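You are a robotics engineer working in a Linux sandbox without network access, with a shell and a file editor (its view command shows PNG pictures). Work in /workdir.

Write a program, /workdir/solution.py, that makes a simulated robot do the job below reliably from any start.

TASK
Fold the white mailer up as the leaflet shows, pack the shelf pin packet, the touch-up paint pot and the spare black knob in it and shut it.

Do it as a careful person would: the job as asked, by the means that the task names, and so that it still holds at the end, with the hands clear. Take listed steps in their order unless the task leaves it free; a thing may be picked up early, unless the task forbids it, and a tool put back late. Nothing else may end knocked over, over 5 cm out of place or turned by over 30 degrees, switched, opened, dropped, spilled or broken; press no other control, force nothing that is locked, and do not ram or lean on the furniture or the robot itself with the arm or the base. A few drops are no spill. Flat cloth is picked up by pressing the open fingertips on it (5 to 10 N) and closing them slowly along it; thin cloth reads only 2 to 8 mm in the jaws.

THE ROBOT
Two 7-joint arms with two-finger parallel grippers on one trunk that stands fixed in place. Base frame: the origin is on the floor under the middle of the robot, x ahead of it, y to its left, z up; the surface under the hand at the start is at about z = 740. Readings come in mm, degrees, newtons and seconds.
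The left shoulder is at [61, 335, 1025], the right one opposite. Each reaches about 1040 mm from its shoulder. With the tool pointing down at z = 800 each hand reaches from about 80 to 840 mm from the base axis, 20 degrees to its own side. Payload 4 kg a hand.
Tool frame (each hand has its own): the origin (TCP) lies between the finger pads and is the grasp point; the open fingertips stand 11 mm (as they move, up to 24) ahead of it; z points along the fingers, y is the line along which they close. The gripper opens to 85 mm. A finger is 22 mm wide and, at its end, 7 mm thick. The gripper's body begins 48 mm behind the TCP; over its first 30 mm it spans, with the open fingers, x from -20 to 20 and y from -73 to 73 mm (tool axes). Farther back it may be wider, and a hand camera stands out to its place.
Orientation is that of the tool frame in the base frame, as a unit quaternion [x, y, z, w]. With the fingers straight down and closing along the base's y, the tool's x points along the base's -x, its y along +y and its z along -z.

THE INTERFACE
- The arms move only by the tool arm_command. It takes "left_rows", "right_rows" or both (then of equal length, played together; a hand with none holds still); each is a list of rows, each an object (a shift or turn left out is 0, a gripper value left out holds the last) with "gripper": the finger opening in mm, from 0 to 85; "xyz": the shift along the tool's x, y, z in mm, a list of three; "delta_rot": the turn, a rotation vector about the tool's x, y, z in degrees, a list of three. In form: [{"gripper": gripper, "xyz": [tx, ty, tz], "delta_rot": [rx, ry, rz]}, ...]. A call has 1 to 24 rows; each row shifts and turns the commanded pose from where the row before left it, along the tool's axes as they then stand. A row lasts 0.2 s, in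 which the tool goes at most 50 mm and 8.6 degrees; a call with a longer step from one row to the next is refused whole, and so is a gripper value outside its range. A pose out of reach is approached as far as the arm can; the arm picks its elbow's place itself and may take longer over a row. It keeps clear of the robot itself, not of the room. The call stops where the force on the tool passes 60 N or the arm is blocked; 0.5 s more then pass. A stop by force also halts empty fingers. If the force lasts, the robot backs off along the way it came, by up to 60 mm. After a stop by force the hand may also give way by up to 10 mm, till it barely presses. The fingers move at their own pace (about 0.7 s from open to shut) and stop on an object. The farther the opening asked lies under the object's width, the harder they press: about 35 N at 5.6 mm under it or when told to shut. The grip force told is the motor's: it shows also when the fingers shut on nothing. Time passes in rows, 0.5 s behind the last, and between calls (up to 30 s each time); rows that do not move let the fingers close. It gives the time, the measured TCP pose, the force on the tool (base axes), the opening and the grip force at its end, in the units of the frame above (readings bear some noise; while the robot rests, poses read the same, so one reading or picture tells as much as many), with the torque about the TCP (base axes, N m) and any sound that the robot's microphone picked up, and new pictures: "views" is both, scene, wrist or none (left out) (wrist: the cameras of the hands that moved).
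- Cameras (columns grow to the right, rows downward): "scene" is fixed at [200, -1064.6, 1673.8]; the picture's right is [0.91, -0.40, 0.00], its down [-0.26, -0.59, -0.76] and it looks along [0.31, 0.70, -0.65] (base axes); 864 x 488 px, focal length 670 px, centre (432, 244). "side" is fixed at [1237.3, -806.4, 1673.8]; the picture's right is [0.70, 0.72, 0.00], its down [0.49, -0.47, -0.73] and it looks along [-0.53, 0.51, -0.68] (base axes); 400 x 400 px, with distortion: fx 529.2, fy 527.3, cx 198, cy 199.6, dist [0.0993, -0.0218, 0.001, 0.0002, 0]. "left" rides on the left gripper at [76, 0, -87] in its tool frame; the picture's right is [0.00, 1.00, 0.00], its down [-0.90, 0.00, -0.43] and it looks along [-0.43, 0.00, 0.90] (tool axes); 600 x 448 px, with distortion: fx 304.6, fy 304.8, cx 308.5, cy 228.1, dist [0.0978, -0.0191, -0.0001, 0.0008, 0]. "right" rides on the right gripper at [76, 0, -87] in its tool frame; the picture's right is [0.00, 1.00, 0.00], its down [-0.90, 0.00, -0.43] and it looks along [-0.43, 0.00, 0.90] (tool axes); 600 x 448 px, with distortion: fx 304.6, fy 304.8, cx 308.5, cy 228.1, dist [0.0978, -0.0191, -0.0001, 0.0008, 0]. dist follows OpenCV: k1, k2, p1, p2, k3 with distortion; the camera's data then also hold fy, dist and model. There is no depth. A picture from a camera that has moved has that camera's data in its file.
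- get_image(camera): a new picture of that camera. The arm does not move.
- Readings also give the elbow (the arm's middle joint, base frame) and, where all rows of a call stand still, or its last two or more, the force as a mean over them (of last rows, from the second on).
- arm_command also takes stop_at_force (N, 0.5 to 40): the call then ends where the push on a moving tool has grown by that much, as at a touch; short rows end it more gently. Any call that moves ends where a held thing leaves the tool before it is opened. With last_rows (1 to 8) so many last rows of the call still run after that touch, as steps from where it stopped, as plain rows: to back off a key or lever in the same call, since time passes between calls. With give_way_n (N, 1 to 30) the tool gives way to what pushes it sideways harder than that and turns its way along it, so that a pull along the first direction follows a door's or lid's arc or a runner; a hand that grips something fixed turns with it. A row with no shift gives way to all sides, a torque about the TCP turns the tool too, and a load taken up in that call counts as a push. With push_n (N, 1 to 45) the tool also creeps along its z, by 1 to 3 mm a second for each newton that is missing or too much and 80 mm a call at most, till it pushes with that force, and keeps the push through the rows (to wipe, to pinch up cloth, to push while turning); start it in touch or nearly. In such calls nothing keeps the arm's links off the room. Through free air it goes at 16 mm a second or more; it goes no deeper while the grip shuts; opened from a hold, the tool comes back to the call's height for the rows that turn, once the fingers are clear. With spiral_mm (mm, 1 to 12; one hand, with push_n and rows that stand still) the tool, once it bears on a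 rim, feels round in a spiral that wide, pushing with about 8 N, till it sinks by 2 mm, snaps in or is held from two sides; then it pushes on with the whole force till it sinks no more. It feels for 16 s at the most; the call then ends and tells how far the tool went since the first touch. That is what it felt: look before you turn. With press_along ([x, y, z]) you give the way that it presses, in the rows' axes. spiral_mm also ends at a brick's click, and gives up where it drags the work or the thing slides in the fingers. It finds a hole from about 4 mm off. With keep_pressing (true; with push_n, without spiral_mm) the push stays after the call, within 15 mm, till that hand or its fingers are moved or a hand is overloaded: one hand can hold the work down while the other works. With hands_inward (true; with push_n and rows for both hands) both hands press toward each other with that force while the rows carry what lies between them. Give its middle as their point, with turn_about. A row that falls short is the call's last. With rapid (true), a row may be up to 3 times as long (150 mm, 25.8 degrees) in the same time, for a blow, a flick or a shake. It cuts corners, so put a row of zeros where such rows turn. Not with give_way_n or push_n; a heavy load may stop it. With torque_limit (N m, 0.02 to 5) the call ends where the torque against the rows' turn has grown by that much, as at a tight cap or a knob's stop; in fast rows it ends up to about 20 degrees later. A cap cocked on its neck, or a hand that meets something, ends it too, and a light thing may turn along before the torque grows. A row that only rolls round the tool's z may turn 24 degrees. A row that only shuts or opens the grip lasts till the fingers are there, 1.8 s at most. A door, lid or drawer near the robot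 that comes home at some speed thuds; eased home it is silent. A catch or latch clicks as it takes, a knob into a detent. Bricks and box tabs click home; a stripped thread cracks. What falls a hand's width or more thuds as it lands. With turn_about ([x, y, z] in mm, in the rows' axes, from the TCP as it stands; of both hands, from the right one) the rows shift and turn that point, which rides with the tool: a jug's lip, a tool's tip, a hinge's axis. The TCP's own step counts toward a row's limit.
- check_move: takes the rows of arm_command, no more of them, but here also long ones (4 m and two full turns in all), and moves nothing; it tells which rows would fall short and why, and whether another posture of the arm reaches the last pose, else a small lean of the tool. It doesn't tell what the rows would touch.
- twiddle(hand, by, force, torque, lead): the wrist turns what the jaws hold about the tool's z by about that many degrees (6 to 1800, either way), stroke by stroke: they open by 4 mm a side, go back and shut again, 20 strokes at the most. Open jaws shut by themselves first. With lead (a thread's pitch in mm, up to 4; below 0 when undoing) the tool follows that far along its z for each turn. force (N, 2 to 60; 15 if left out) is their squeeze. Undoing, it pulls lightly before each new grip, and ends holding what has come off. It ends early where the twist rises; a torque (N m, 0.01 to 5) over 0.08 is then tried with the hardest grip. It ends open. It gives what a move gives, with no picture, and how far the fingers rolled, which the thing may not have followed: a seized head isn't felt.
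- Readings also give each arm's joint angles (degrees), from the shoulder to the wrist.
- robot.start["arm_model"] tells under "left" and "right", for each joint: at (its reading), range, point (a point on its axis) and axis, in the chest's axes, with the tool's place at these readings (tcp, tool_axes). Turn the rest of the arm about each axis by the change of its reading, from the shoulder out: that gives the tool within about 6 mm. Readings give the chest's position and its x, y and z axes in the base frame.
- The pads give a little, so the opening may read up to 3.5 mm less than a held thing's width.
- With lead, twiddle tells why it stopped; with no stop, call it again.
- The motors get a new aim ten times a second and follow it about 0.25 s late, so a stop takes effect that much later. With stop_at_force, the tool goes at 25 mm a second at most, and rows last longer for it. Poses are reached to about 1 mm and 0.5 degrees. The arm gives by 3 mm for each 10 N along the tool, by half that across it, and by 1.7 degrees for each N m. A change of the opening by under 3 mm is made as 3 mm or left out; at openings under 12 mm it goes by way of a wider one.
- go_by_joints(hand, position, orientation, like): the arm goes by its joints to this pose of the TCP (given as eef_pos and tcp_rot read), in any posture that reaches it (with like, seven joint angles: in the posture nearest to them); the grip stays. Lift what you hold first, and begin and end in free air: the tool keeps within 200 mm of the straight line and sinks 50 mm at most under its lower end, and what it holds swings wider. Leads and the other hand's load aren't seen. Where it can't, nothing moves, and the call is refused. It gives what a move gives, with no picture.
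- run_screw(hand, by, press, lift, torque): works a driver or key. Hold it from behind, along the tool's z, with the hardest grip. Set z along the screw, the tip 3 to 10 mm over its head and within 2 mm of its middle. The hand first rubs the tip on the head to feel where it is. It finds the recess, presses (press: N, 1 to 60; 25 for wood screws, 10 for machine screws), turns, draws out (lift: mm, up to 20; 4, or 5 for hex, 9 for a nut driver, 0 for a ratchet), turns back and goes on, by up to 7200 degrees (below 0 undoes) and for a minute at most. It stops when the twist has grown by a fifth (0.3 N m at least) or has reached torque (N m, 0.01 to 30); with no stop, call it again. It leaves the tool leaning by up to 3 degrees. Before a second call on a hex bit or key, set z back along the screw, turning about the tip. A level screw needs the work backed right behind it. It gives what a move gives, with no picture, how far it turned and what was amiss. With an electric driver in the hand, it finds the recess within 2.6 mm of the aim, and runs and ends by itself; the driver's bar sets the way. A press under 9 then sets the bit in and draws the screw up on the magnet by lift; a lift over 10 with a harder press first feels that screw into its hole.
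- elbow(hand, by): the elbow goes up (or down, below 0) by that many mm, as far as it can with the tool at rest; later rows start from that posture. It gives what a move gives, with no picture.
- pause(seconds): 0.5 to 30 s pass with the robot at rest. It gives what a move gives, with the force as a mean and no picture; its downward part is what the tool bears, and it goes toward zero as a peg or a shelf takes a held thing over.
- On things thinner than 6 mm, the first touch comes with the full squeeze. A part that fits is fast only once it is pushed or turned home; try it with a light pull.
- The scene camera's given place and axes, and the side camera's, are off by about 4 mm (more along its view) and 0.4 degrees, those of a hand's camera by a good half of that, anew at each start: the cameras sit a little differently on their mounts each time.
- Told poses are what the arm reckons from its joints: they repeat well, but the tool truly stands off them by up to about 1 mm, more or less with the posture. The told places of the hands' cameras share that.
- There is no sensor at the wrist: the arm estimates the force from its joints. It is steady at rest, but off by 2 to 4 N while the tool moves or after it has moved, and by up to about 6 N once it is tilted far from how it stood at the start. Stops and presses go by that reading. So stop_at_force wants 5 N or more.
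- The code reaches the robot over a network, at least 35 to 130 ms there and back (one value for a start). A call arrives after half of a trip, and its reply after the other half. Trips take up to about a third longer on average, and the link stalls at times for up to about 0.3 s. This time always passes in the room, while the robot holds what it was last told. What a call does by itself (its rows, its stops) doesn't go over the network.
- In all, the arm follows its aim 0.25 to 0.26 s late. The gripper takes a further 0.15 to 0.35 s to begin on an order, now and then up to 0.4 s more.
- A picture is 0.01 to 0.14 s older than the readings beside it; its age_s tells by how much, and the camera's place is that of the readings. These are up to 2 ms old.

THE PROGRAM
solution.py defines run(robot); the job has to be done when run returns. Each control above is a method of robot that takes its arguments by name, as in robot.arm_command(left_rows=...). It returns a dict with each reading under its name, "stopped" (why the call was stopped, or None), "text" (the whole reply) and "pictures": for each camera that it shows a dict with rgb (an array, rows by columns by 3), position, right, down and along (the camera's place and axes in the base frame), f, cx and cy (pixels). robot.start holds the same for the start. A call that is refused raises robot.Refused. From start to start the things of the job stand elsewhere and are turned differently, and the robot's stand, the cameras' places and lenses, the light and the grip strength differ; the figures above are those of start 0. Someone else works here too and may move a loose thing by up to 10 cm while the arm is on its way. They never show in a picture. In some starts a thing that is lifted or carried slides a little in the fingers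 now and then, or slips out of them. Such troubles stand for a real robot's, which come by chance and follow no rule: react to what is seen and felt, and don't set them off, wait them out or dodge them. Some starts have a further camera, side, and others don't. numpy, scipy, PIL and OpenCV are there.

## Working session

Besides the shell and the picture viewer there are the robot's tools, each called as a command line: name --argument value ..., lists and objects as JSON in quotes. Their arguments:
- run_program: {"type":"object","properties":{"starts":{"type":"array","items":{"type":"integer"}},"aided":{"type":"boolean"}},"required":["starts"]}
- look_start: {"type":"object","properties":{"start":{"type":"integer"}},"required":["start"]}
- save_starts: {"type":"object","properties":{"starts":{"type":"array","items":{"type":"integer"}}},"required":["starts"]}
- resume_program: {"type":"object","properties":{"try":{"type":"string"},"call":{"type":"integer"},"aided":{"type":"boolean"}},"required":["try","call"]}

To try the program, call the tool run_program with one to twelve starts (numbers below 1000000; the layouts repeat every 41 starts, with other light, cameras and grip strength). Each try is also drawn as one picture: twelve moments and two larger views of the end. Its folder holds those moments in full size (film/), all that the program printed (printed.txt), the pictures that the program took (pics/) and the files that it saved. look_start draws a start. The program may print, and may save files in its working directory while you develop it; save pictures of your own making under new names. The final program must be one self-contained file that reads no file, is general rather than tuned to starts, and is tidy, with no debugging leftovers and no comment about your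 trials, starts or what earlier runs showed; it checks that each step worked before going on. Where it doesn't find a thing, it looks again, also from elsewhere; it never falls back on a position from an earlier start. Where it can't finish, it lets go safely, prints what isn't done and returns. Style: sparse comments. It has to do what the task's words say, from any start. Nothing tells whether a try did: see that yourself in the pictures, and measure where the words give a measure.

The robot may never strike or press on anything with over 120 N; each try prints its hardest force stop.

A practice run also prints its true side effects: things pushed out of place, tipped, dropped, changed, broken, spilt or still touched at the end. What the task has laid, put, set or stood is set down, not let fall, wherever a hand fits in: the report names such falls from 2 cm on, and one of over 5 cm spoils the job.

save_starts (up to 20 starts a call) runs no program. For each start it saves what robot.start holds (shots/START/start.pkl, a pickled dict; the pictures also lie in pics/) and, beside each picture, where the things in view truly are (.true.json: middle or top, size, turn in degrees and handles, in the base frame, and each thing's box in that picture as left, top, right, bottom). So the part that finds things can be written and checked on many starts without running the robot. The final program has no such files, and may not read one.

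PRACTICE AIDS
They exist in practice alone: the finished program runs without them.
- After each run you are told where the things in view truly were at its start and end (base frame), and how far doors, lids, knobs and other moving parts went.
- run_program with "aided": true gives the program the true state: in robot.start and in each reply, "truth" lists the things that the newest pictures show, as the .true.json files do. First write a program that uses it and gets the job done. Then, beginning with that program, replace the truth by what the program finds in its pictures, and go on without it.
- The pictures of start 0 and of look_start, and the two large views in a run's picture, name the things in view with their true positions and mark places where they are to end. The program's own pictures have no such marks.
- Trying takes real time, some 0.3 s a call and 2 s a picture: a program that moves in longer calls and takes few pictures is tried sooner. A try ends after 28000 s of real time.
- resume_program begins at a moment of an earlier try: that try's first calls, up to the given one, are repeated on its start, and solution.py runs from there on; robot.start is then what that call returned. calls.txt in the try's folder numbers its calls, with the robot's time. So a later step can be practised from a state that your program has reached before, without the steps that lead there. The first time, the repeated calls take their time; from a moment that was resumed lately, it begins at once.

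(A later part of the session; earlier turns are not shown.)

```bash
cd /workdir && cat src/h_fold.py src/i_pack.py
```

```text
class Fold(Bench):
    """The folds, in the mailer's frame: X to its right, Y toward the lid."""
    held, lean = None, 0

    def router(self):
        return Router(self.table, self.things, self.folds)

    def flat_wishes(self, *zones):
        near = self.table.near
        return (near + 165, near + 180, 625), (-260, -130, 40), zones

    def stroke(self, router, frames, ends):
        """Fingertip spots that drag the mailer by two of its points through as many of the frames as they can."""
        start, table, pivot = self.box, self.table, (ends[0] + ends[1]) / 2
        stroke = []
        for frame in [start] + frames:
            # The card slips under the fingers, so they go farther than it has to.
            middle = start.out(pivot) + (frame.out(pivot) - start.out(pivot)) / 0.8
            tips = middle + (ends - pivot) @ turn(UP, start.yaw + (frame.yaw - start.yaw) / 0.68).T
            if abs(wrap(bearing_of(tips[0] - tips[1]) - 90)) > 52 or np.linalg.norm(tips - start.out(ends), axis=1).max() > 150:
                break
            atts = [aim(90 * SIDE[hand], 120 * SIDE[hand], 24) for hand in HANDS]
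            spots = {hand: Spot(tip + UP * sole(att), att, grip=SHUT) for hand, tip, att in zip(HANDS, tips, atts)}
            if (min(table.at(table.inside, tips)) < 18 or min(table.at(table.cloth, tips)) < 12
                    or min(table.at(table.standing, tips)) < 70 or max(table.at(router.solid, tips)) > 0
                    or not all(280 < np.linalg.norm(stretch(hand, spot)) < REACH for hand, spot in spots.items())):
                break
            stroke.append(spots)
        return stroke

    def drag(self, router, frames):
        """Two fingertips drag the flat mailer. They press near panel corners, where it turns most easily."""
        points = [vec(*p, 3) for p in whole((72, -88), (76, -46), (76, 46), (62, 112), (60, 205), (104, -76), (104, 76), (135, 0))]
        pairs = [np.array([p, q]) for p in points for q in points if 155 < np.linalg.norm(p - q) < 300]
        pairs.sort(key=lambda ends: np.linalg.norm(ends.mean(0) - 50 * EY) - 0.5 * np.linalg.norm(ends[0] - ends[1]))
        stroke = max((self.stroke(router, frames, ends) for ends in pairs), key=len)
        if len(stroke) < 2:
            raise Failed('there is no room to drag the mailer')
        self.travel({hand: stroke[0][hand].moved(15 * UP) for hand in HANDS})
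        self.arms.move({hand: [stroke[0][hand].moved(-5 * UP)] for hand in HANDS}, step=6)
        self.arms.move({hand: [spots[hand].moved(-5 * UP) for spots in stroke[:1] * 4 + stroke] for hand in HANDS},
                       step=12, push_n=14)
        self.arms.back_off(*HANDS)

    def lay_out(self):
        """Drags the flat mailer till its lid points to the right and its front edge is free."""
        wishes = self.flat_wishes((patch(-8, 68, -158, -100), 3, 0.3), (patch(-20, 60, 265, 322), 3, 0.03))
        for strokes in range(14):
            router = self.router()
            if abs(wrap(self.box.yaw - 180)) < 7 and router.gain(self.box, 180, *wishes) < 40 + 10 * strokes:
                return
            self.drag(router, router.way(self.box, 180, *wishes))
            self.inspect('right', y=70)
        raise Failed('the flat mailer could not be turned')

    def touch(self, x, y, z, att):
        """The lowest corner of the shut fingertips at this height."""
        return self.box.spot([x, y, z + sole(att)], att, grip=SHUT)

    def bear(self, hand, force):
        """Lowers a fingertip from just over the card till it presses about this hard."""
        free = self.arms.force(hand)[2]
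        for most in (9, 5, 4, 4, 3, 3):
            missing = force - (self.arms.force(hand)[2] - free)
            if missing < 4:
                return
            self.go(hand, self.arms.shifted(hand, -UP * min(0.3 * missing + 1, most)), step=3)

    def hold_down(self, hand, x, y, att):
        self.go(hand, self.touch(x, y, 70, att), self.touch(x, y, 25, att))
        self.go(hand, self.touch(x, y, 6, att), step=5)
        self.bear(hand, 25)

    def scoop(self, hand, x, edge):
        """One finger lifts the edge by friction, the other steps under it. The camera faces the lid."""
        S, out = self.box.spot, np.sign(edge)
        first, second = vec(-11 * out, 23.75, 22.5), vec(-11 * out, -23.75, 22.5)

        def att(yaw, roll, lean):
            return turned(aim(90 - out * yaw), (EY, -roll), (EX, -out * lean))

        def at(outward, z, dx=23.75):
            return [x + dx, edge + out * outward, z]

        level = att(5, 0, 0)
        self.go(hand, S(at(10, 80), level, first, 40), S(at(10, 12), level, first))
        self.go(hand, S(at(10, -1.5), level, first), S(at(-6, -1.5), level, first), S(at(-7, 15), level, first),
                S(at(-8, 32), level, first), S(at(-8, 32), att(5, 12, 0), first), S(at(-7, 32), att(5, 12, 45), first),
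                S(at(-5, 32), att(-8, 12, 45), first), S(at(-14, 18, -23.75), att(-8, 0, 45), second),
                S(at(-14, 18, -23.75), att(0, 0, 45), second), step=4, swing=5)
        self.go(hand, *[S(at(inward, z, 0), att(0, 0, lean), vec(-11 * out, 0, 24), SHUT)
                        for inward, z, lean in ((-14, 18, 45), (-29, 31, 55))], step=4, swing=2)

    def wall_spot(self, out, x, angle, radius, lean):
        """The fingertip's upper edge on the outer face of the front (-1) or back (1) wall."""
        return self.box.spot([x, out * (56.5 + radius * cosd(angle) + 1.5 * sind(angle)),
                              1.5 + radius * sind(angle) - 1.5 * cosd(angle)],
                             aim(90, 90 * out, lean), vec(-11 * out, 0, 24))

    def push_wall(self, hand, out, x, angles, radius, leans, step=10):
        leans = np.interp(angles, [90, 140], leans)
        self.go(hand, *[self.wall_spot(out, x, a, radius, lean) for a, lean in zip(angles, leans)], step=step)

    def front_wall(self):
        """Creases are bent well past upright and held there, as the card springs back."""
        if self.folds['front'] < 30:
            self.lay_out()
        S = self.box.spot
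        self.travel({'left': S([30, -135, 150], aim(90), grip=40), 'right': S([30, 170, 150], aim(90), grip=SHUT)})
        self.hold_down('right', 30, 170, aim(90))
        self.scoop('left', 30, -114.8)
        # The card would slip off the finger if let go, so the holder slides to the base in touch with it.
        self.go('right', self.touch(30, 170, 1, aim(90)), step=3)
        self.go('right', *[self.touch(30, y, z, aim(90, 90, lean)) for y, z, lean in ((100, 1.5, 35), (55, 3, 35), (3, 7, 35))], step=8)
        self.bear('right', 22)
        self.box = Frame(*self.box.out([0, -4, 0]), self.box.yaw)
        self.push_wall('left', -1, 30, np.linspace(45, 151, 15), 47, (50, 30))
        self.folds.update({'front': 88, ('ear', 1, -1): -16, ('ear', -1, -1): -16})
        self.arms.wait(9)
        self.push_wall('left', -1, 30, np.linspace(142, 55, 9), 47, (45, 30), step=15)
        self.arms.move({h: [self.arms.shifted(h, UP * 15), self.arms.shifted(h, UP * 110)] for h in HANDS}, step=15)

    def back_wall(self):
        wishes = self.flat_wishes((patch(-20, 60, 265, 322), 3, 1))
        if self.folds['back'] < 30 and self.router().gain(self.box, 180, *wishes) > 60:
            self.take_front_wall('left')
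            self.slide('left', self.router().way(self.box, 180, *wishes))
            self.let_go('left')
            self.inspect('right', y=70)
        S, leaning = self.box.spot, aim(90, 0, 38)
        self.travel({'left': S([20, -15, 110], leaning, grip=SHUT), 'right': S([20, 290, 120], aim(90), grip=40)})
        self.hold_down('left', 20, -15, leaning)
        self.scoop('right', 20, 278)
        self.go('left', self.touch(20, -15, -1, leaning), step=3)
        self.go('left', self.touch(20, -15, 14, leaning), step=0.75)
        self.go('left', self.arms.shifted('left', UP * 30))
        self.hold_down('left', 140, 0, leaning)
        self.folds.update({'back': 87, ('ear', 1, 1): -14, ('ear', -1, 1): -14})
        self.push_wall('right', 1, 20, np.linspace(15, 100, 18), 202, (48, 48), step=20)
        self.push_wall('right', 1, 20, np.linspace(95, 68, 6), 202, (52, 52), step=20)
        self.push_wall('right', 1, 50, np.linspace(68, 146, 11), 80, (52, 32), step=14)
        free = self.arms.force('right')[2]
        for angle in range(150, 167, 4):
            self.push_wall('right', 1, 50, [angle], 80, (52, 32))
            if self.arms.force('right')[2] > free + 10:
                break
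        self.arms.wait(20)
        self.push_wall('right', 1, 50, np.linspace(150, 60, 10), 80, (52, 32), step=20)
        self.go('right', self.wall_spot(1, 50, 40, 170, 40))
        self.lift('left', 120)

    def wall_grip(self, hand, box, back=0, roll=0, grip=None):
        """Hand astride the front wall, leaning to its own side; roll raises the other side of the mailer."""
        side = SIDE[hand]
        rolled, pivot = turn(EY, side * roll), vec(side * 150, 0, 0)
        att = turned(aim(90 + 90 * side, 90 - 90 * side, self.lean), (EY, side * roll))
        at = vec(side * (42 + back * sind(self.lean)), -56.5, 32.5 + back * cosd(self.lean))
        return box.spot(pivot + rolled @ (at - pivot), att, TIP, grip)

    def pinch(self, hand, spot):
        self.go(hand, spot.moved(0, grip=0))
        if not 0.8 < self.arms.width(hand) < 7:
            raise Failed('the card is not between the fingers')

    def take_front_wall(self, hand):
        outward, self.lean = self.box.axes @ vec(0, -7, 0), 15
        self.travel({hand: self.wall_grip(hand, self.box, back=130, grip=46).moved(outward)})
        self.go(hand, self.wall_grip(hand, self.box, back=40).moved(outward))
        self.go(hand, self.wall_grip(hand, self.box).moved(outward), step=10)
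        self.pinch(hand, self.wall_grip(hand, self.box))
        self.held = self.box

    def slide(self, hand, frames):
        way = [self.wall_grip(hand, frame).moved(1.5 * UP) for frame in frames]
        self.box = self.held = frames[-1]
        self.go(hand, *way, self.wall_grip(hand, self.held), step=20, swing=5, carrying=True)

    def lean_away(self, hand):
        """Takes the wall anew, out of the other hand's way. Turning the mailer at this lean would flip the wrist."""
        self.go(hand, self.wall_grip(hand, self.held, grip=22))
        self.lean = 35
        self.go(hand, self.wall_grip(hand, self.held))
        self.pinch(hand, self.wall_grip(hand, self.held))

    def let_go(self, hand):
        self.go(hand, self.wall_grip(hand, self.held, grip=24))
        self.go(hand, *[self.wall_grip(hand, self.held, back) for back in (50, 150)], step=20)

    def flap_spot(self, hinge, angle, clear=0):
        """Fingertip on the outer face of an ear or wing folded by angle about its upright hinge."""
        side, end = np.sign(hinge[:2])
        along = vec(side * cosd(angle), -end * sind(angle), 0)
        normal = vec(side * sind(angle), end * cosd(angle), 0)
        bearing = 90 - 90 * side + side * end * np.interp(angle, [30, 150], [20, -20])
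        att = aim(bearing, bearing, 42)
        R = matrix(att)
        reach = 11 * abs(R[:, 0] @ normal) + 9.5 * abs(R[:, 1] @ normal)
        return self.box.spot(hinge + 34 * along + (1.5 + reach + clear) * normal, att, grip=SHUT)

    def fold_flap(self, hand, name, hinge, most):
        outward = self.box.axes @ vec(SIDE[hand], 0, 0)
        start = self.flap_spot(hinge, -25, 25)
        self.travel({hand: start.moved(50 * outward + 100 * UP)})
        self.go(hand, start.moved(20 * outward))
        self.go(hand, self.flap_spot(hinge, -25, 12), *[self.flap_spot(hinge, a) for a in np.linspace(-10, most, 14)], step=10)
        self.folds[name] = 95
        self.arms.wait(7)
        self.go(hand, *[self.flap_spot(hinge, a) for a in np.linspace(145, 70, 6)], step=12)
        self.go(hand, self.arms.shifted(hand, 80 * outward + 60 * UP))

    def set_lid(self, hand):
        """Leaning back, the lid lifts its ear into the side wall's way; leaning forward, it puts its wing there."""
        side = SIDE[hand]

        def at(back=0, bend=0, grip=None):
            att = turned(aim(90 - 90 * side, 90 - 90 * side, 45), (UP, side * bend), (EX, -6))
            return self.box.spot([side * (100 + back), 65 + 23 * sind(bend), 122 + back], att, TIP, grip)

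        self.travel({hand: at(100, grip=80)})
        self.go(hand, at(40))
        self.go(hand, at(), step=12)
        self.pinch(hand, at())
        self.go(hand, at(bend=16), at(bend=16), swing=4)
        self.go(hand, at(bend=10, grip=30))
        self.go(hand, at(45, 10), at(100), step=15)

    def roll_in(self, hand):
        """Raises the side wall and rolls its inner half over the ears."""
        side, holder = SIDE[hand], OTHER[hand]

        def at(outward, z, lean, grip=SHUT):
            point = vec(0, side * (grip / 2 + 3.75), fingertip(grip))
            return self.box.spot([side * outward, 0, z], aim(270, 90 - 90 * side, lean), point, grip)

        def rising(a, grip):
            return at(88.3 + 106 * cosd(a) + 6 * sind(a), 1.5 + 106 * sind(a) - 6 * cosd(a), 45, grip)

        def rolling(a):
            return at(85 - 45 * sind(a) + 6 * cosd(a), 60 + 45 * cosd(a) + 3 * sind(a), np.interp(a, [20, 110], [45, 5]), 52)

        self.set_lid(hand)
        if self.folds['inner', side] < 30:
            self.travel({hand: at(245, 110, 45)})
            self.go(holder, *[self.wall_grip(holder, self.held, roll=r) for r in (2, 4, 6, 8)], carrying=True)
            self.go(hand, at(240, 22, 45))
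            self.go(hand, at(192, 22, 45), step=10)
            self.go(holder, self.wall_grip(holder, self.held), step=5, swing=2)
            self.ease(hand, *[rising(a, SHUT) for a in range(20, 61, 8)], *[rising(60, 52)] * 3,
                      *[rising(a, 52) for a in range(68, 101, 8)], *[rolling(a) for a in range(30, 61, 10)])
        else:
            self.travel({hand: at(170, 130, 45, 52)})
            self.ease(hand, at(160, 77, 45, 52), at(62, 80, 42, 52))
        self.ease(hand, *[rolling(a) for a in range(70, 121, 10)])

    def astride(self, side, outward, z, grip=None, y=0):
        return self.box.spot([side * outward, y, z], aim(270), grip=grip)

    def lock_wall(self, hand):
        """Squeezes the doubled wall till its tabs stand in their slots, and presses on its top till both have clicked."""
        side = SIDE[hand]
        at = partial(self.astride, side)
        self.arms.clicks = self.tabs[side]
        self.ease(hand, at(71, 29, 44), at(74.5, 20, 37), step=3, swing=2)
        for _ in range(4):
            self.ease(hand, at(76.5, 13, 33), at(76.5, 7), step=2)
            # The tabs ride up over the base, so the fingers rise with them as they close.
            self.go(hand, at(80, 10, 26), at(83, 13, 18), step=1)
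            self.go(hand, at(84, 14, 0))
            if self.arms.width(hand) < 12:
                break
        else:
            raise Failed('the tabs did not reach their slots')
        self.go(hand, at(85, 14, 24))
        self.go(hand, at(85, 80), step=20)
        for y in (0, 25, -25):
            self.go(hand, at(85, 85, SHUT, y), *[at(85, 80, y=y)] * 3)
            free = self.arms.force(hand)[2]
            self.go(hand, at(85, 57, y=y), step=3)
            if self.arms.force(hand)[2] > free + 4:
                self.arms.press(hand, 24)
            self.tabs[side] = self.arms.clicks
            if self.tabs[side] >= 2:
                return

    def check_hold(self, hand, ears):
        """The hold fixes the mailer's place but for a shift along the wall, and a look gives that."""
        views = [self.glance(hand, SIDE[hand] * 150, 0)]
        if not self.read_mailer(views, [[ear] for ear in ears], least=0.5):
            views += [self.glance(hand, SIDE[hand] * 190, y, at=(SIDE[hand] * 130, 0)) for y in (-80, 80)]
            if not self.read_mailer(views, [[ear] for ear in ears], least=0.4):
                raise Failed('the mailer was lost from view')
        x, y, _ = self.held.into(self.box.origin)
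        if abs(x) > 20 or abs(y) > 14 or abs(wrap(self.box.yaw - self.held.yaw)) > 8:
            raise Failed('the mailer slipped')
        self.box = Frame(*self.held.out([x, 0, 0]), self.held.yaw)

    def side(self, hand):
        """Ears and wall of one side, while the other hand holds the front wall."""
        side, holder, near = SIDE[hand], OTHER[hand], self.table.near
        zones = [(patch(side * 200, side * 265, -30, 30), 3, 0), (patch(side * 85, side * 165, -130, 130), 2, 0),
                 (patch(side * 100, side * 320, -190, 60), 0.15, 0), (patch(side * -40, side * -85, -95, -50), 2, 0)]
        self.travel({hand: self.aside(hand)})
        self.take_front_wall(holder)
        self.slide(holder, self.router().way(self.box, 90, (max(near + 90, 480), max(near + 110, 505), 550), (-330, -180, -20), zones))
        self.lean_away(holder)
        ears = [('ear', side, end) for end in (-1, 1)] if self.folds['inner', side] < 30 else []
        for tries in range(4):
            self.check_hold(hand, ears)
            flat = [ear for ear in ears if self.folds[ear] < 50]
            if not flat:
                break
            if tries == 3:
                raise Failed('an ear would not stay in')
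            for ear in flat:
                self.fold_flap(hand, ear, vec(side * 85, ear[2] * 58, 18), 165 if ear[2] > 0 else 160)
        if self.folds['inner', side] < 90:
            self.roll_in(hand)
        else:
            self.travel({hand: self.astride(side, 71, 100, 44)})
        self.folds.update(dict.fromkeys(ears + ['front', 'back'] + [(part, side) for part in SIDE_WALL], 90))
        self.lock_wall(hand)
        self.let_go(holder)

    def lid_grip(self, hand, back=0, grip=None):
        """Hand astride the upright lid and its tuck flap, leaning to its own side."""
        side = SIDE[hand]
        return self.box.spot([side * (40 + back * sind(35)), 57.5, 163 + back * cosd(35)],
                             aim(90 + 90 * side, 90 - 90 * side, 35), TIP, grip)

    def wing(self, hand):
        holder, name = OTHER[hand], ('wing', SIDE[hand])
        self.travel({hand: self.aside(hand)})
        self.travel({holder: self.lid_grip(holder, 130, 50)})
        self.go(holder, self.lid_grip(holder, 90))
        self.go(holder, self.lid_grip(holder), step=15)
        self.pinch(holder, self.lid_grip(holder))
        self.fold_flap(hand, name, vec(SIDE[hand] * 77, 57.5, 128), 165)
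        self.go(holder, self.lid_grip(holder, grip=30))
        self.go(holder, self.lid_grip(holder, 90), self.lid_grip(holder, 150), step=20)


# How each thing is held: the hand's lean, the height of the hold and its depth on the pads.
HOLDS = {PACKET: (25, 11.5, 5), POT: (12, 20, 8), KNOB: (12, 20, 8)}
# Places in the box that the hand can reach between the lid's wings.
SLOTS = np.array([(1, 24, 3), (-25, -22, 3), (26, -22, 3)])
FLOOR = np.stack([*np.meshgrid(np.arange(-76, 77), np.arange(-50, 51)), np.full((101, 153), 22)], -1)


def hand_points(opening):
    """Points on the outside of the hand (tool frame)."""
    half = opening / 2
    sections = [(0, -11, 11, half + 11), (22, -11, 11, half + 13), (48, -18, 18, half + 32), (89, -20, 20, 75),
                (107, -55, 100, 45), (145, -55, 100, 45), (230, -50, 50, 50)]
    return np.array([(x, y, fingertip(opening) - back) for back, low, high, wide in sections
                     for x in np.linspace(low, high, 4) for y in np.linspace(-wide, wide, 7)])


class Hold:
    """A way for the left hand to hold a thing."""

    def __init__(self, name, width, lean):
        self.name, self.width, self.lean = name, width, lean
        self.opening = width + 24

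    def spot(self, place, bearing, up=0, grip=None):
        _, height, depth = HOLDS[self.name]
        return Spot(place + (height + up) * UP, aim(bearing, bearing, self.lean), vec(0, 0, fingertip(self.width) - depth), grip)


class Pack(Fold):
    load, floor, taken = None, None, np.zeros(FLOOR.shape[:2], bool)

    def turn_box(self):
        """Turns the box by its lid till its front faces the things."""
        near = self.table.near
        wishes = (near + 110, near + 130, 600), (-330, -120, -70), [(patch(-150, 150, -140, 60), 1, 0)]
        frames = self.router().way(self.box, 180, *wishes)

        def at(frame, z=158, grip=None):
            return frame.spot([0, 57.5, z], aim(180), TIP, grip)

        self.travel({'left': self.aside('left')})
        self.travel({'right': at(self.box, 270, 50)})
        self.go('right', at(self.box, 240))
        self.go('right', at(self.box), step=15)
        self.pinch('right', at(self.box))
        self.box = frames[-1]
        self.go('right', *map(at, frames), step=15, swing=5, carrying=True)
        self.go('right', at(self.box, grip=24))
        self.go('right', at(self.box, 260), step=20)

    def look_inside(self):
        """Returns where the floor of the box has changed since it was last looked at."""
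        view = self.inspect('left')
        before, self.floor = self.floor, np.log(view.read(view.rgb, view.project(self.box.out(FLOOR))) + 0.03)
        change = self.floor - (self.floor if before is None else before)
        return ndimage.binary_opening(abs(change - np.median(change, (0, 1))).max(2) > 0.2, iterations=6)

    def free_slot(self):
        return min(SLOTS, key=lambda slot: max(self.taken[np.hypot(*(FLOOR - slot).T[:2]).T < 24].sum(), 200))

    def outside(self):
        return [name for name in SOLIDS if name not in self.packed]

    def seek(self, name):
        """Looks where the thing was last seen, then farther round."""
        places = [self.things[name].origin] if name in self.things else []
        views = []
        for place, height in [(p, 330) for p in places] + [(vec(x, y, TABLE), 450) for y in (120, -120) for x in (500, 720)]:
            views.append(self.look('left', place, height * UP))
            found = find_things(views[-2:], self.outside(), self.mailer(), self.table)
            self.things.update(found)
            if name in found:
                return
        raise Failed(f'the {name} was not found')

    def room(self, hold, place, bearing):
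        """How far the hand keeps from the box, the leaflet and the other things, and from the end of its reach."""
        spot = hold.spot(place, bearing)
        points = spot.place_of(hand_points(hold.opening))
        x, y, z = self.box.into(points).T
        gaps = [np.max([abs(x) - 92, abs(y) - 62, z - np.where(y > -5, 230, 65)], 0), self.table.at(self.table.standing, points)]
        for other in self.outside():
            if other != hold.name and other in self.things:
                gaps.append(np.maximum(np.hypot(*(points - self.things[other].origin).T[:2]) - RADIUS[other], z - 32))
        arm = np.linalg.norm(stretch('left', spot))
        return min(np.min(gaps), REACH + 22 - arm, arm - 270)

    def choose_hold(self, name):
        """The roomiest hold; a thing too far off for the usual lean gets a flatter one."""
        frame = self.things[name]
        if name == PACKET:
            ways = [(frame.yaw + 90 * k, (36, 52)[k % 2]) for k in range(4)]
        else:
            ways = [(bearing, 2 * RADIUS[name]) for bearing in range(0, 360, 15)]

        def merit(option):
            hold, bearing = option
            roll = unwound('left', aim(bearing))[0]
            return min(self.room(hold, frame.origin, bearing), 20) - 0.01 * abs(roll - 450) - 0.6 * (hold.lean - HOLDS[name][0])

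        return max(((Hold(name, width, lean), bearing) for bearing, width in ways for lean in (HOLDS[name][0], 38)), key=merit)

    def hover(self, name):
        """Brings the open hand over the thing, and follows it if it has been moved."""
        for _ in range(4):
            self.seek(name)
            for _ in range(3):
                (hold, bearing), last = self.choose_hold(name), self.things[name]
                self.travel({'left': hold.spot(last.origin, bearing, 70, hold.opening)})
                view = self.view('left')
                frame, quality = match_thing([view], [likeness(view, name, view.cover(self.mailer()))], name, last)
                if quality < 0.55:
                    break
                self.things[name] = frame
                swing = wrap(4 * (frame.yaw - last.yaw)) / 4
                if np.linalg.norm(frame.origin - last.origin) < 8 and abs(swing) < 10:
                    return hold, bearing + swing
        raise Failed(f'the {name} did not stay in view')

    def pick(self, name):
        hold, bearing = self.hover(name)
        place = self.things[name].origin
        self.go('left', hold.spot(place, bearing, 36))
        if self.go('left', hold.spot(place, bearing), step=5, stop_at_force=14):
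            raise Failed(f'the fingers landed on something beside the {name}')
        self.go('left', hold.spot(place, bearing, grip=hold.width - 8))
        if self.arms.width('left') < hold.width - 6.5:
            self.go('left', hold.spot(place, bearing, grip=0))
        if self.arms.width('left') < 15:
            raise Failed(f'the {name} is not between the fingers')
        self.load = hold, place, bearing
        self.go('left', hold.spot(place, bearing, 15), hold.spot(place, bearing, 36), step=8, carrying=True)

    def set_down(self, place, bearing, up):
        """Carries the load at this height to a place, lowers it and lets go."""
        hold, width = self.load[0], self.arms.width('left')
        self.go('left', hold.spot(place, bearing, up), step=20, swing=6, carrying=True)
        self.go('left', hold.spot(place, bearing, -1), step=5, stop_at_force=10, carrying=True)
        self.load = None
        self.go('left', self.arms.shifted('left', 0, width + 10))
        self.go('left', self.arms.shifted('left', UP * 25), self.arms.shifted('left', UP * 90), step=12)

    def stow(self, name):
        self.pick(name)
        hold, place, bearing = self.load
        if hold.lean != HOLDS[name][0]:
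            nearer = [place + (SHOULDER['left'] - place) * (1, 1, 0) * 0.2 + 30 * k * EY for k in (0, -1, 1, -2, 2, -3, 3)]
            place = max(nearer, key=lambda p: min(self.room(hold, p, bearing), 30, self.table.at(self.table.inside, [p])[0] - 20))
            self.things[name] = Frame(*place, 0)
            self.set_down(place, bearing, 36)
            return self.stow(name)
        porch, front = self.box.out([0, -125, 0]), self.box.yaw - 90
        self.go('left', hold.spot(porch, bearing, 36), hold.spot(porch, bearing, 76), hold.spot(porch, front, 76),
                step=20, swing=6, carrying=True)
        self.set_down(self.box.out(self.free_slot()), front, 73)
        self.go('left', hold.spot(porch, front, 130))
```

```bash
cd /workdir && cat src/j_shut.py src/k_job.py src/l_run.py; cat dev.py; cat solution.py; cat tmp/t15.py; cat fake.py
```

```text
def on_tuck(lid, tuck, along, off=0):
    """Y and Z of a point on the tuck flap, at these folds of lid and flap."""
    return (56.5 - 109.6 * sind(lid) - along * sind(lid + tuck) + off * cosd(lid + tuck),
            60.6 + 109.6 * cosd(lid) + along * cosd(lid + tuck) + off * sind(lid + tuck))


class Shut(Pack):
    def backstop(self):
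        """The open right hand pushes the box square and within the left hand's reach, and stays against its back."""
        x, y, _ = self.box.origin
        end = Frame(x, max(-80, 392 - math.sqrt(635 ** 2 - (x - 61) ** 2), y + 10), TABLE, 180)
        start, att, point = Frame(x, y, TABLE, 180), aim(90, 90, 42), vec(-11, 0, fingertip(76))
        self.travel({'right': start.spot([0, 190, 240], att, point, 76), 'left': self.aside('left')})
        self.go('right', start.spot([0, 90, 42], att, point))
        self.go('right', end.spot([0, 58, 42], att, point), step=8)
        self.box = end

    def crease_tuck(self):
        def at(tuck, along=14, grip=None):
            return self.box.spot([0, *on_tuck(0, tuck, along)], aim(180, 270, tuck), TIP, grip)

        self.travel({'left': at(0, 95, 50)})
        self.go('left', at(0), step=10)
        self.pinch('left', at(0))
        self.go('left', *[at(tuck) for tuck in np.linspace(0, 80, 17)], carrying=True)
        self.folds['tuck'] = 44
        self.arms.wait(7)
        self.go('left', at(62), at(44), carrying=True)
        self.go('left', at(44, grip=30))
        self.go('left', at(44, 90), step=15)

    def tuck_in(self):
        """One finger draws the lid down by its flap, steers the flap behind the front wall and presses it home."""
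        S, opening = self.box.spot, 58
        att, point = aim(180, 270, 6), vec(0, -opening / 2, fingertip(opening))

        def at(lid, tuck, along, clear=0):
            y, z = on_tuck(lid, tuck, along, 1.5 + max(0, 7.5 * cosd(lid + tuck - 6)) + clear)
            return S([0, y + np.interp(tuck, [50, 110], [0, 8]), z], att, point, opening)

        lid = min(self.folds['lid'], 50)
        self.travel({'left': at(lid, 44, 28, 40)})
        self.folds.update(lid=90, tuck=90)
        stages = [stage for stage in ((4, 58, 28), (14, 68, 29), (28, 76, 30), (42, 86, 31)) if stage[0] > lid]
        self.go('left', *[at(*stage) for stage in [(lid, 44, 28)] + stages], step=6)
        self.go('left', *[at(*stage) for stage in ((52, 100, 32), (57, 110, 31), (63, 110, 29), (69, 108, 26), (75, 104, 22))], step=4)
        self.go('left', S([0, -57, 63], att, point), step=3)
        self.lift('left', 40)
        self.go('left', S([0, -40, 110], aim(180), grip=SHUT))
        self.go('left', S([0, -40, 57], aim(180)), step=5)
        self.arms.wait(3)
        self.lift('left', 100)

    def shut(self):
        self.backstop()
        if self.folds['tuck'] < 25:
            self.crease_tuck()
        self.tuck_in()
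        self.go('right', self.arms.shifted('right', -30 * EY), self.arms.shifted('right', vec(0, -90, 90)), step=15)


class Job(Shut):
    def __init__(self, robot):
        super().__init__(robot)
        self.troubles = Failed, robot.Refused

    def retreat(self):
        """Puts back what is carried, lets go of the card and takes both hands away."""
        for hand in HANDS:
            self.arms.adopt(hand)
        if self.load and self.arms.width('left') > 15:
            _, place, bearing = self.load
            self.lift('left', 30)
            self.set_down(place, bearing, 76)
        self.load = None
        for hand in HANDS:
            if self.arms.told(hand)[2] < TABLE + 240:
                self.go(hand, self.arms.shifted(hand, 0, min(self.arms.width(hand) + 14, 85)))
                self.go(hand, reachable(hand, self.arms.shifted(hand, -90 * matrix(self.arms.att[hand])[:, 2])), step=15)

    def stands(self, hand, panel, least, **where):
        self.inspect(hand, [panel], **where)
        return self.folds[panel] >= least

    def is_locked(self, hand):
        side = SIDE[hand]
        wall = [(part, side) for part in SIDE_WALL]
        self.inspect(hand, wall)
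        angle = self.folds[wall[0]]
        self.folds.update(dict.fromkeys(wall, 90 if angle > 72 else 52 if angle > 22 else 0))
        if angle <= 72:
            self.tabs[side] = 0
        return self.tabs[side] >= 2

    def is_turned(self):
        self.look_inside()
        return abs(wrap(self.box.yaw - 180)) < 15

    def is_packed(self, name):
        changed = self.look_inside()
        if changed.sum() > 0.45 * math.pi * RADIUS[name] ** 2:
            self.taken = self.taken | changed
            self.packed.add(name)
        return name in self.packed

    def is_shut(self):
        look = partial(self.stands, 'right', 'lid', 82, also=[(0, 230, 270)])
        if look():
            return True
        self.folds['tuck'] = min(self.folds['tuck'], 48)
        return look()

    def steps(self):
        """What is to be done, the action, and its check."""
        yield 'raise the front wall', self.front_wall, partial(self.stands, 'right', 'front', 68, y=70)
        yield 'raise the back wall', self.back_wall, partial(self.stands, 'left', 'back', 75)
        for hand in ('right', 'left'):
            yield f'lock the side wall on the {hand}', partial(self.side, hand), partial(self.is_locked, hand)
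        for hand in ('left', 'right'):
            yield f'fold the lid wing on the {hand}', partial(self.wing, hand), partial(self.stands, hand, ('wing', SIDE[hand]), 75)
        yield 'turn the box', self.turn_box, self.is_turned
        for name in SOLIDS:
            yield f'pack the {name}', partial(self.stow, name), partial(self.is_packed, name)
        yield 'shut the lid', self.shut, self.is_shut

    def achieve(self, what, action, check):
        for _ in range(5):
            try:
                action()
            except self.troubles as trouble:
                print(f'While trying to {what}: {trouble}')
                self.retreat()
            self.settle(*HANDS)
            if check():
                return
        raise Failed(f'five tries to {what} did not hold')


def run(robot):
    job = Job(robot)
    steps = list(job.steps())
    try:
        job.settle(*HANDS)
        job.survey()
        while steps:
            job.achieve(*steps[0])
            steps.pop(0)
        print('The mailer is folded, packed and shut.')
    except job.troubles as trouble:
        print(f'Stopped: {trouble}. Not done:', ', '.join(step[0] for step in steps))
        with suppress(*job.troubles):
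            job.retreat()
    with suppress(*job.troubles):
        job.settle(*HANDS)
import glob,pickle
for f in sorted(glob.glob('/workdir/src/[a-z]_*.py')): exec(compile(open(f).read(),f,'exec'),globals())
np.set_printoptions(suppress=True,linewidth=200,precision=1)
_log=[]
def print(*a):
    if not _log: _log.append(open('log.txt','w'))
    _log[0].write(' '.join(str(x) for x in a)+'\n'); _log[0].flush()
SKIP=('time:','left_','right_','chest ','left joints','right joints','stops so far','truth')
import traceback
def caller(): return '/'.join([f.name for f in traceback.extract_stack() if '/src/' in f.filename and f.name not in('go','move','note','<lambda>')][-2:])
class Spy:
    def __init__(s,r): s._r=r; s.start=r.start; s.Refused=r.Refused; s.n=0; s.T={}
    def __getattr__(s,k):
        f=getattr(s._r,k)
        def g(*a,**kw):
            r=f(*a,**kw); s.n+=1
            if k=='get_image':
                t=r.get('truth'); t=t['things'] if isinstance(t,dict) else t
                for x in t or []: s.T[x['name']]=x
            elif k!='check_move':
                ex=[l[:130].replace('the held thing left the tool; the commanded pose is now the measured one','left tool').replace(' hand out of reach, approached as far as the arm can',' REACH') for l in r['text'].split('\n') if l and not l.startswith(SKIP)]
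                if ex and not (kw.get('stop_at_force') and r['stopped']) and not(len(ex)==1 and 'left tool' in ex[0]): print('   note #%d'%s.n,caller(),ex)
            return r
        return g
SHORT={'right':'R','left':'L','front':'f','back':'b','ear':'e','outer':'o','inner':'i','wall':'w','top':'t','lid':'lid','wing':'wing','tuck':'tuck','flap':''}
_seen={}
def state(T):
    new={n:t['now'] for n,t in sorted(T.items()) if 'now' in t and abs(t['now']-_seen.get(n,0))>2.5}; _seen.update(new)
    return ' '.join(f"{''.join(SHORT[w] for w in n.split()[2:])}={v:.0f}" for n,v in new.items())
def truth(robot,cams=('scene','side'),tag=''):
    for c in cams:
        try: robot.get_image(camera=c)
        except robot.Refused: continue
    m=robot.T.get('white mailer',{}); print('#%d'%robot.n,tag,'box',m.get('centre'),m.get('yaw'),m.get('tilt') or '',state(robot.T))
def show(A,B,tag='',point=TIP,j=False):
    print('   ',tag,*[f"{h[0]} {B.into(A.where(h,point))} F{A.force(h)@B.axes} w{A.width(h):.0f}"+(f" j{np.round(A.now[h+'_joint angles']).astype(int)}" if j else '') for h in HANDS])
_move=Arms.move
def _m(self,ways,*a,**k):
    r=_move(self,ways,*a,**k)
    for h in ways:
        e=self.where(h)-self.told(h); F=np.linalg.norm(self.force(h))
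        if np.linalg.norm(e)>6.5 and F<5 and 'back_off' not in caller() or F>38: print('   lag #%d'%self.robot.n,caller(),h,e,round(F),np.round(self.now[h+'_joint angles']).astype(int))
    return r
Arms.move=_m
_fit=fit_mailer; LAST={}
def fit_mailer(*a,**k):
    r=_fit(*a,**k); LAST['share']=r[2]; return r
def nm(k): return k if isinstance(k,str) else k[0][0]+''.join('-+'[int(v>0)] for v in k[1:])
def dump(self):
    pickle.dump({k:v for k,v in self.__dict__.items() if k not in('robot','arms','troubles')},open('state_%03d.pkl'%self.robot.n,'wb'))
def restore(J,f): J.__dict__.update(pickle.load(open(f,'rb')))
def report(self,tag,panels=()):
    m=self.robot.T.get('white mailer'); B=self.box
    print('#%d'%self.robot.n,tag,f"{B.origin[0]:.0f},{B.origin[1]:.0f},{wrap(B.yaw):.0f} q{LAST['share']:.2f}",*[f'{nm(k)}={self.folds[k]:.0f}' for k in panels],
          *(['| err',vec(*(B.origin[:2]-m['centre'][:2]),wrap(B.yaw-m['yaw'])),state(self.robot.T)] if m else []))
    dump(self)
_read=Bench.read_mailer
def _r(self,views,panels=(),*a,**k):
    if AIDED: self.robot.get_image(camera='scene')
    keep(self,views,panels)
    r=_read(self,views,panels,*a,**k); report(self,caller().split('/')[0]+('' if r else ' NOT FOUND'),[p[0] for p in panels]); return r
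Bench.read_mailer=_r; AIDED=0
_li=Pack.look_inside
def _l(self):
    r=_li(self); print('    changed',r.sum()); return r
Pack.look_inside=_l
_sv=Bench.survey
def _s(self):
    _sv(self); report(self,'survey near %d'%self.table.near); print('   ',{n:f.origin[:2].round() for n,f in self.things.items()})
Bench.survey=_s
TN={'front':'front wall','back':'back wall','lid':'lid','tuck':'tuck flap'}
for _s,_n in((1,'right'),(-1,'left')):
    TN.update({('outer',_s):_n+' outer wall',('top',_s):_n+' wall top',('inner',_s):_n+' inner wall',('wing',_s):_n+' lid wing',('ear',_s,-1):_n+' front ear',('ear',_s,1):_n+' back ear'})
def true_folds(T): return {k:T['white mailer '+n]['now'] for k,n in TN.items() if 'white mailer '+n in T}
def oracle():
    def _o(self,views,panels=(),*a,**k):
        R=self.robot; R.get_image(camera='scene'); T=R.T; m=T['white mailer']
        keep(self,views,panels)
        self.box=Frame(*m['centre'][:2],TABLE,m['yaw']); self.folds.update({k:v for k,v in true_folds(T).items() if k in sum(panels,[]) or k=='back'})
        print('#%d'%R.n,caller().split('/')[0],m['centre'][:2],m['yaw'],state(T)); dump(self)
        return True
    Bench.read_mailer=_o
def keep(self,views,panels):
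    import copy
    V=[copy.copy(v) for v in views]
    for v in V: v.rgb=v.rgb.astype(np.float16); v.white=v.card=v.plain=None
    pickle.dump(dict(views=V,box=self.box,folds=dict(self.folds),panels=panels,T=dict(self.robot.T),table=self.table,things=self.things,packed=self.packed),open('read_%03d.pkl'%self.robot.n,'wb'))
def drive(robot,first=0,state=None,last=99,tries=None):
    robot=Spy(robot); J=Job(robot)
    try:
        if state: restore(J,'/workdir/runs/'+state+'.pkl'); robot.n=int(state[-3:])
        else: J.settle(*HANDS); J.survey()
        for k,(what,action,check) in enumerate(J.steps()):
            if first<=k<=last:
                if tries==1:
                    action(); J.settle(*HANDS)
                    if not check(): print('CHECK FAILED',k,what); return
                else: J.achieve(what,action,check)
        J.settle(*HANDS); print('DONE',robot.n)
    except Exception: print(traceback.format_exc()[-600:])
def trace(*names,tol=1.0):
    m0=Arms.move; last={}
    def _t(self,ways,*a,**k):
        r=m0(self,ways,*a,**k); R=self.robot
        R.get_image(camera='scene'); f=true_folds(R.T)
        if any(abs(f[n]-last.get(n,1e9))>tol for n in names if n in f):
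            last.update(f); fr=[x for x in traceback.extract_stack() if '/src/' in x.filename and x.name not in('go','move','<lambda>')][-1]
            print('   T#%d'%R.n,fr.name,fr.lineno,'t%.0f'%self.now['time'],state(R.T),*[f'{h[0]}{np.linalg.norm(self.force(h)):.0f}N' for h in HANDS])
        return r
    Arms.move=_t
def stepwise(fn_name,keys=('lid','tuck'),cams=('scene','side')):
    g0=Bench.go
    def _g(self,hand,*spots,**o):
        if fn_name not in [f.name for f in traceback.extract_stack()]: return g0(self,hand,*spots,**o)
        ln=[f for f in traceback.extract_stack() if f.name==fn_name][-1].lineno
        for s in spots:
            r=g0(self,hand,s,**o); R=self.robot
            for c in cams:
                try: R.get_image(camera=c)
                except R.Refused: pass
            f=true_folds(R.T); m=R.T.get('white mailer',{'centre':(0,0,0),'yaw':0}); B=self.box
            print('  S#%d'%R.n,ln,'pt',B.into(self.arms.where(hand,s.point)),'F',(self.arms.force(hand)@B.axes).round(),'box',B.into(m['centre']),'%.0f'%wrap(m['yaw']-B.yaw),m.get('tilt') or '',*[f'{nm(k)}={f[k]:.0f}' for k in keys if k in f])
        return r
    Bench.go=_g
def resume(J,run):
    import os,re
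    start=re.search(r'start\d+',os.getcwd()); t=J.robot.start['time']
    for d in glob.glob(f'/workdir/runs/{run}_'+(start[0] if start else '*')):
        for l in open(d+'/calls.txt'):
            n,tt=l.split()[:2]; f=d+'/state_%03d.pkl'%int(n)
            if abs(float(tt)-t)<0.3 and os.path.exists(f): restore(J,f); J.robot.n=int(n); return
    raise Exception('no state '+os.getcwd())
def joints(tol=0):
    m0=Arms.move
    def _t(self,ways,*a,**k):
        try: return m0(self,ways,*a,**k)
        finally:
            for h in ways: print('   J#%d'%self.robot.n,caller(),h,self.told(h).round(),self.att[h].round(),np.round(self.now[h+'_joint angles']).astype(int),np.round(self.now[h+'_elbow']).astype(int))
    Arms.move=_t
_bear=Fold.bear
def _b(self,hand,force):
    z=self.arms.told(hand)[2]; f=self.arms.force(hand)[2]; _bear(self,hand,force)
    if VERBOSE: print('   bear',hand,'%.0f mm %.0f -> %.0f N'%(z-self.arms.told(hand)[2],f,self.arms.force(hand)[2]))
Fold.bear=_b; VERBOSE=0
def watch():
    m0=Arms.move; was={}
    def _t(self,ways,*a,**k):
        try: return m0(self,ways,*a,**k)
        finally:
            for h in ways:
                j=np.array(self.now[h+'_joint angles']); bad=abs(j[[0,2,4]]).max()>115 or abs(j[6])>170 or j[1]>115 or j[3]>141 or self.now[h+'_elbow'][2]<900
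                if bad and not was.get(h): print('   J#%d'%self.robot.n,caller(),h,self.told(h).round(),self.att[h].round(),np.round(j).astype(int))
                was[h]=bad
    Arms.move=_t
import sys; sys.path.insert(0,'/workdir'); import dev
def run(robot):
    dev.AIDED=1; dev.watch(); dev.drive(robot)
from fake import *
import copy
from multiprocessing import Pool
L=layouts()
def one(a):
    k,seed=a; rng=np.random.default_rng(seed); np.random.seed(seed); R=Fake(); j=J(R); j.box,j.table,j.things=copy.deepcopy(L[k]); t=j.table; ro=j.router()
    for i in range(3000):
        B=Frame(t.near+rng.uniform(120,260),rng.uniform(-270,-60),TABLE,rng.uniform(0,360)); P=np.vstack(slabs(B,{}))
        if t.at(ro.solid,P).max()<5 and t.at(t.inside,P).min()>-25: break
    else: return
    j.box=B; j.settle(*HANDS)
    try: j.lay_out(); o='ok'
    except Failed as e: o=f'FAIL {k} {seed} {e} from {B.origin[:2]} {B.yaw:.0f} at {j.box.origin[:2]} {j.box.yaw%360:.0f}'
    return o,j.drags,len(R.extra),max([e[4] for e in R.ev]+[0])
out=[o for o in Pool(2).map(one,[(k,s+100*i) for i,k in enumerate(L) for s in range(int(sys.argv[1]))]) if o]
for o in out:
    if o[0]!='ok' or o[3]>3: print(o)
print(len(out),np.bincount([o[1] for o in out]),sum(o[2] for o in out))
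"""kinematics-only robot"""
import glob,pickle,traceback,collections,sys
for f in sorted(glob.glob('/workdir/src/[a-z]_*.py')): exec(compile(open(f).read(),f,'exec'),globals())
np.set_printoptions(suppress=True,linewidth=200,precision=0)
M=pickle.load(open('/workdir/shots/5/start.pkl','rb'))['arm_model']; C0=vec(0,0,1024.7)
RNG=np.array(M['left']['range'])
def skew(a): return np.array([[0,-a[2],a[1]],[a[2],0,-a[0]],[-a[1],a[0],0]])
PRE={h:[(np.array(p),np.array(a),skew(a),skew(a)@skew(a),q0) for p,a,q0 in zip(m['point'],m['axis'],m['at'])] for h,m in M.items()}
I3=np.eye(3)
def fk(h,q):
    R=I3; t=C0; P=[];Ax=[]
    for (p,a,K,K2,q0),qi in zip(PRE[h],q):
        P.append(R@p+t); Ax.append(R@a); th=math.radians(qi-q0)
        r=I3+math.sin(th)*K+(1-math.cos(th))*K2; t=t+R@(p-r@p); R=R@r
    return R@M[h]['tcp']+t,R@np.array(M[h]['tool_axes']).T,np.array(P),np.array(Ax)
def step(h,q,p,R,like=None):
    p0,R0,P,Ax=fk(h,q); D=R@R0.T
    e=np.r_[(p-p0)/300,Rotation.from_matrix(D).as_rotvec()]
    J=np.vstack([np.cross(Ax,p0-P).T/300,Ax.T]); W=np.ones(7)
    for _ in range(3):
        Ji=(W[:,None]*J.T)@np.linalg.inv((J*W)@J.T+2e-4*np.eye(6)); d=Ji@e
        if like is not None: d+=0.2*(np.eye(7)-Ji@J)@np.radians(like-q)
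        d=np.degrees(d); d*=min(1,8/max(abs(d).max(),1e-9))
        bad=((q+d<RNG[:,0])|(q+d>RNG[:,1]))&(W>0)
        if not bad.any(): break
        W[bad]=0
    return np.clip(q+d,*RNG.T),np.linalg.norm(e[:3])*300+np.linalg.norm(e[3:])*200
def who(): return '/'.join([f.name for f in traceback.extract_stack() if '/src/' in f.filename and f.name not in('go','move','note','<lambda>','ease','achieve')][1:4])
class Fake:
    Refused=type('Refused',(Exception,),{})
    def __init__(s):
        s.q={h:np.array(M[h]['at']) for h in HANDS}; s.w=dict.fromkeys(HANDS,85); s.cmd={h:fk(h,s.q[h])[:2] for h in HANDS}; s.start=s.reply(); s.ev=[]; s.settles=0; s.extra=[]; s.step=''
    def reply(s,text=''):
        r={'text':text,'stopped':None}
        for h in HANDS:
            p,R,P,_=fk(h,s.q[h]); r.update({h+'_eef_pos':p,h+'_tcp_rot':Rotation.from_matrix(R).as_quat(),h+'_force':[0,0,0],h+'_gripper_width':(s.w[h]+6 if s.w[h]>15 else 3),h+'_joint angles':s.q[h].tolist(),h+'_elbow':P[3]})
        return r
    def arm_command(s,**k):
        text='heard: click, click\n' if 'lock_wall' in who() else ''
        for h in HANDS:
            p,R=s.cmd[h]; Q=[]; worst=0
            for row in k.get(h+'_rows',[]):
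                s.w[h]=row.get('gripper',s.w[h]); d=R@row['xyz']; rv=np.array(row.get('delta_rot',[0,0,0]),float); n=1+int(np.linalg.norm(d)/15+np.linalg.norm(rv)/4)
                r=turn(rv/n,1)
                for i in range(n):
                    p=p+d/n; R=R@r
                    for it in range(25):
                        s.q[h],e=step(h,s.q[h],p,R)
                        if e<(25 if it==0 else 1): break
                    else: worst=max(worst,e)
                    Q.append(s.q[h])
            s.cmd[h]=p,R
            if worst>3: text+=f'{h} hand out of reach\n'; s.cmd[h]=fk(h,s.q[h])[:2]
            if Q: s.ev.append((s.step,who(),h,np.array(Q),worst,fk(h,s.q[h])[2][3]))
        return s.reply(text)
    def pause(s,**k): return s.reply()
    def go_by_joints(s,hand,position,orientation,like):
        q=np.array(like,float); R=Rotation.from_quat(orientation).as_matrix(); s.settles+=1; s.extra+=[f's{s.step}{hand[0]}:'+who()]*('travel' in [f.name for f in traceback.extract_stack()])
        for i in range(60): q,e=step(hand,q,np.array(position),R,np.array(like,float) if i<50 else None)
        s.q[hand]=q; s.cmd[hand]=fk(hand,q)[:2]; return s.reply()
class J(Job):
    def view(self,hand): return None
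    def read_mailer(self,views,panels=(),*a,**k): return True
    def bear(self,hand,f): self.go(hand,self.arms.shifted(hand,-5*UP))
    def drag(self,router,frames):
        self.k=0; Job.drag(self,router,frames); f=frames[self.k-2]; self.drags+=1; r=np.random.randn(3)*(5,5,2.5); self.box=Frame(*(f.origin+(*r[:2],0)),f.yaw+r[2])
    drags=0
    def stroke(self,*a):
        s=Job.stroke(self,*a); self.k=max(self.k,len(s)); return s
    def seek(self,name): self.look('left',self.things[name].origin,330*UP)
    def hover(self,name):
        self.seek(name); hold,b=self.choose_hold(name); self.travel({'left':hold.spot(self.things[name].origin,b,70,hold.opening)}); return hold,b
    def look_inside(self): self.inspect('left')
    def is_packed(self,name): self.inspect('left'); self.packed.add(name); return True
LAY=pickle.load(open('/workdir/tmp/layouts.pkl','rb')) if False else None
def layouts():
    import dev
    return pickle.load(open('/workdir/tmp/layouts.pkl','rb'))
def play(k,lay,verbose=True):
    import copy
    R=Fake(); j=J(R); j.box,j.table,j.things=copy.deepcopy(lay); j.settle(*HANDS); out=[]
    for n,(what,action,check) in enumerate(j.steps()):
        R.step=n
        try: j.attempt(action) if 0 else action(); j.settle(*HANDS); check()
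        except Failed as e: out.append(f'FAIL {k} {what}: {e} {R.ev[-1][1]} {R.ev[-1][3][-1]} box {j.box.origin[:2]}'); j.settle(*HANDS)
    seen=set()
    for st,w,h,Q,worst,el in R.ev:
        a=abs(Q).max(0); why='reach' if worst>3 else 'twist' if max(a[[0,2,4]])>135 else 'j7' if a[6]>172 else 'low' if el[2]<930 else None
        if why and (st,h,why) not in seen: seen.add((st,h,why)); out.append(f'  {k} s{st} {why} {h} {w} {Q[abs(Q[:,[0,2,4]]).max(1).argmax()]} {worst:.0f}')
    out.append(f'{k} settles {R.settles} '+' '.join(sorted(set(R.extra))))
    return out,R
def one(kv): return play(*kv)[0]
if __name__=='__main__':
    from multiprocessing import Pool
    L=layouts(); L={k:v for k,v in L.items() if len(sys.argv)<2 or k in sys.argv[1:]}
    for o in Pool(2).imap(one,L.items()): print('\n'.join(o)) if o else 0
```

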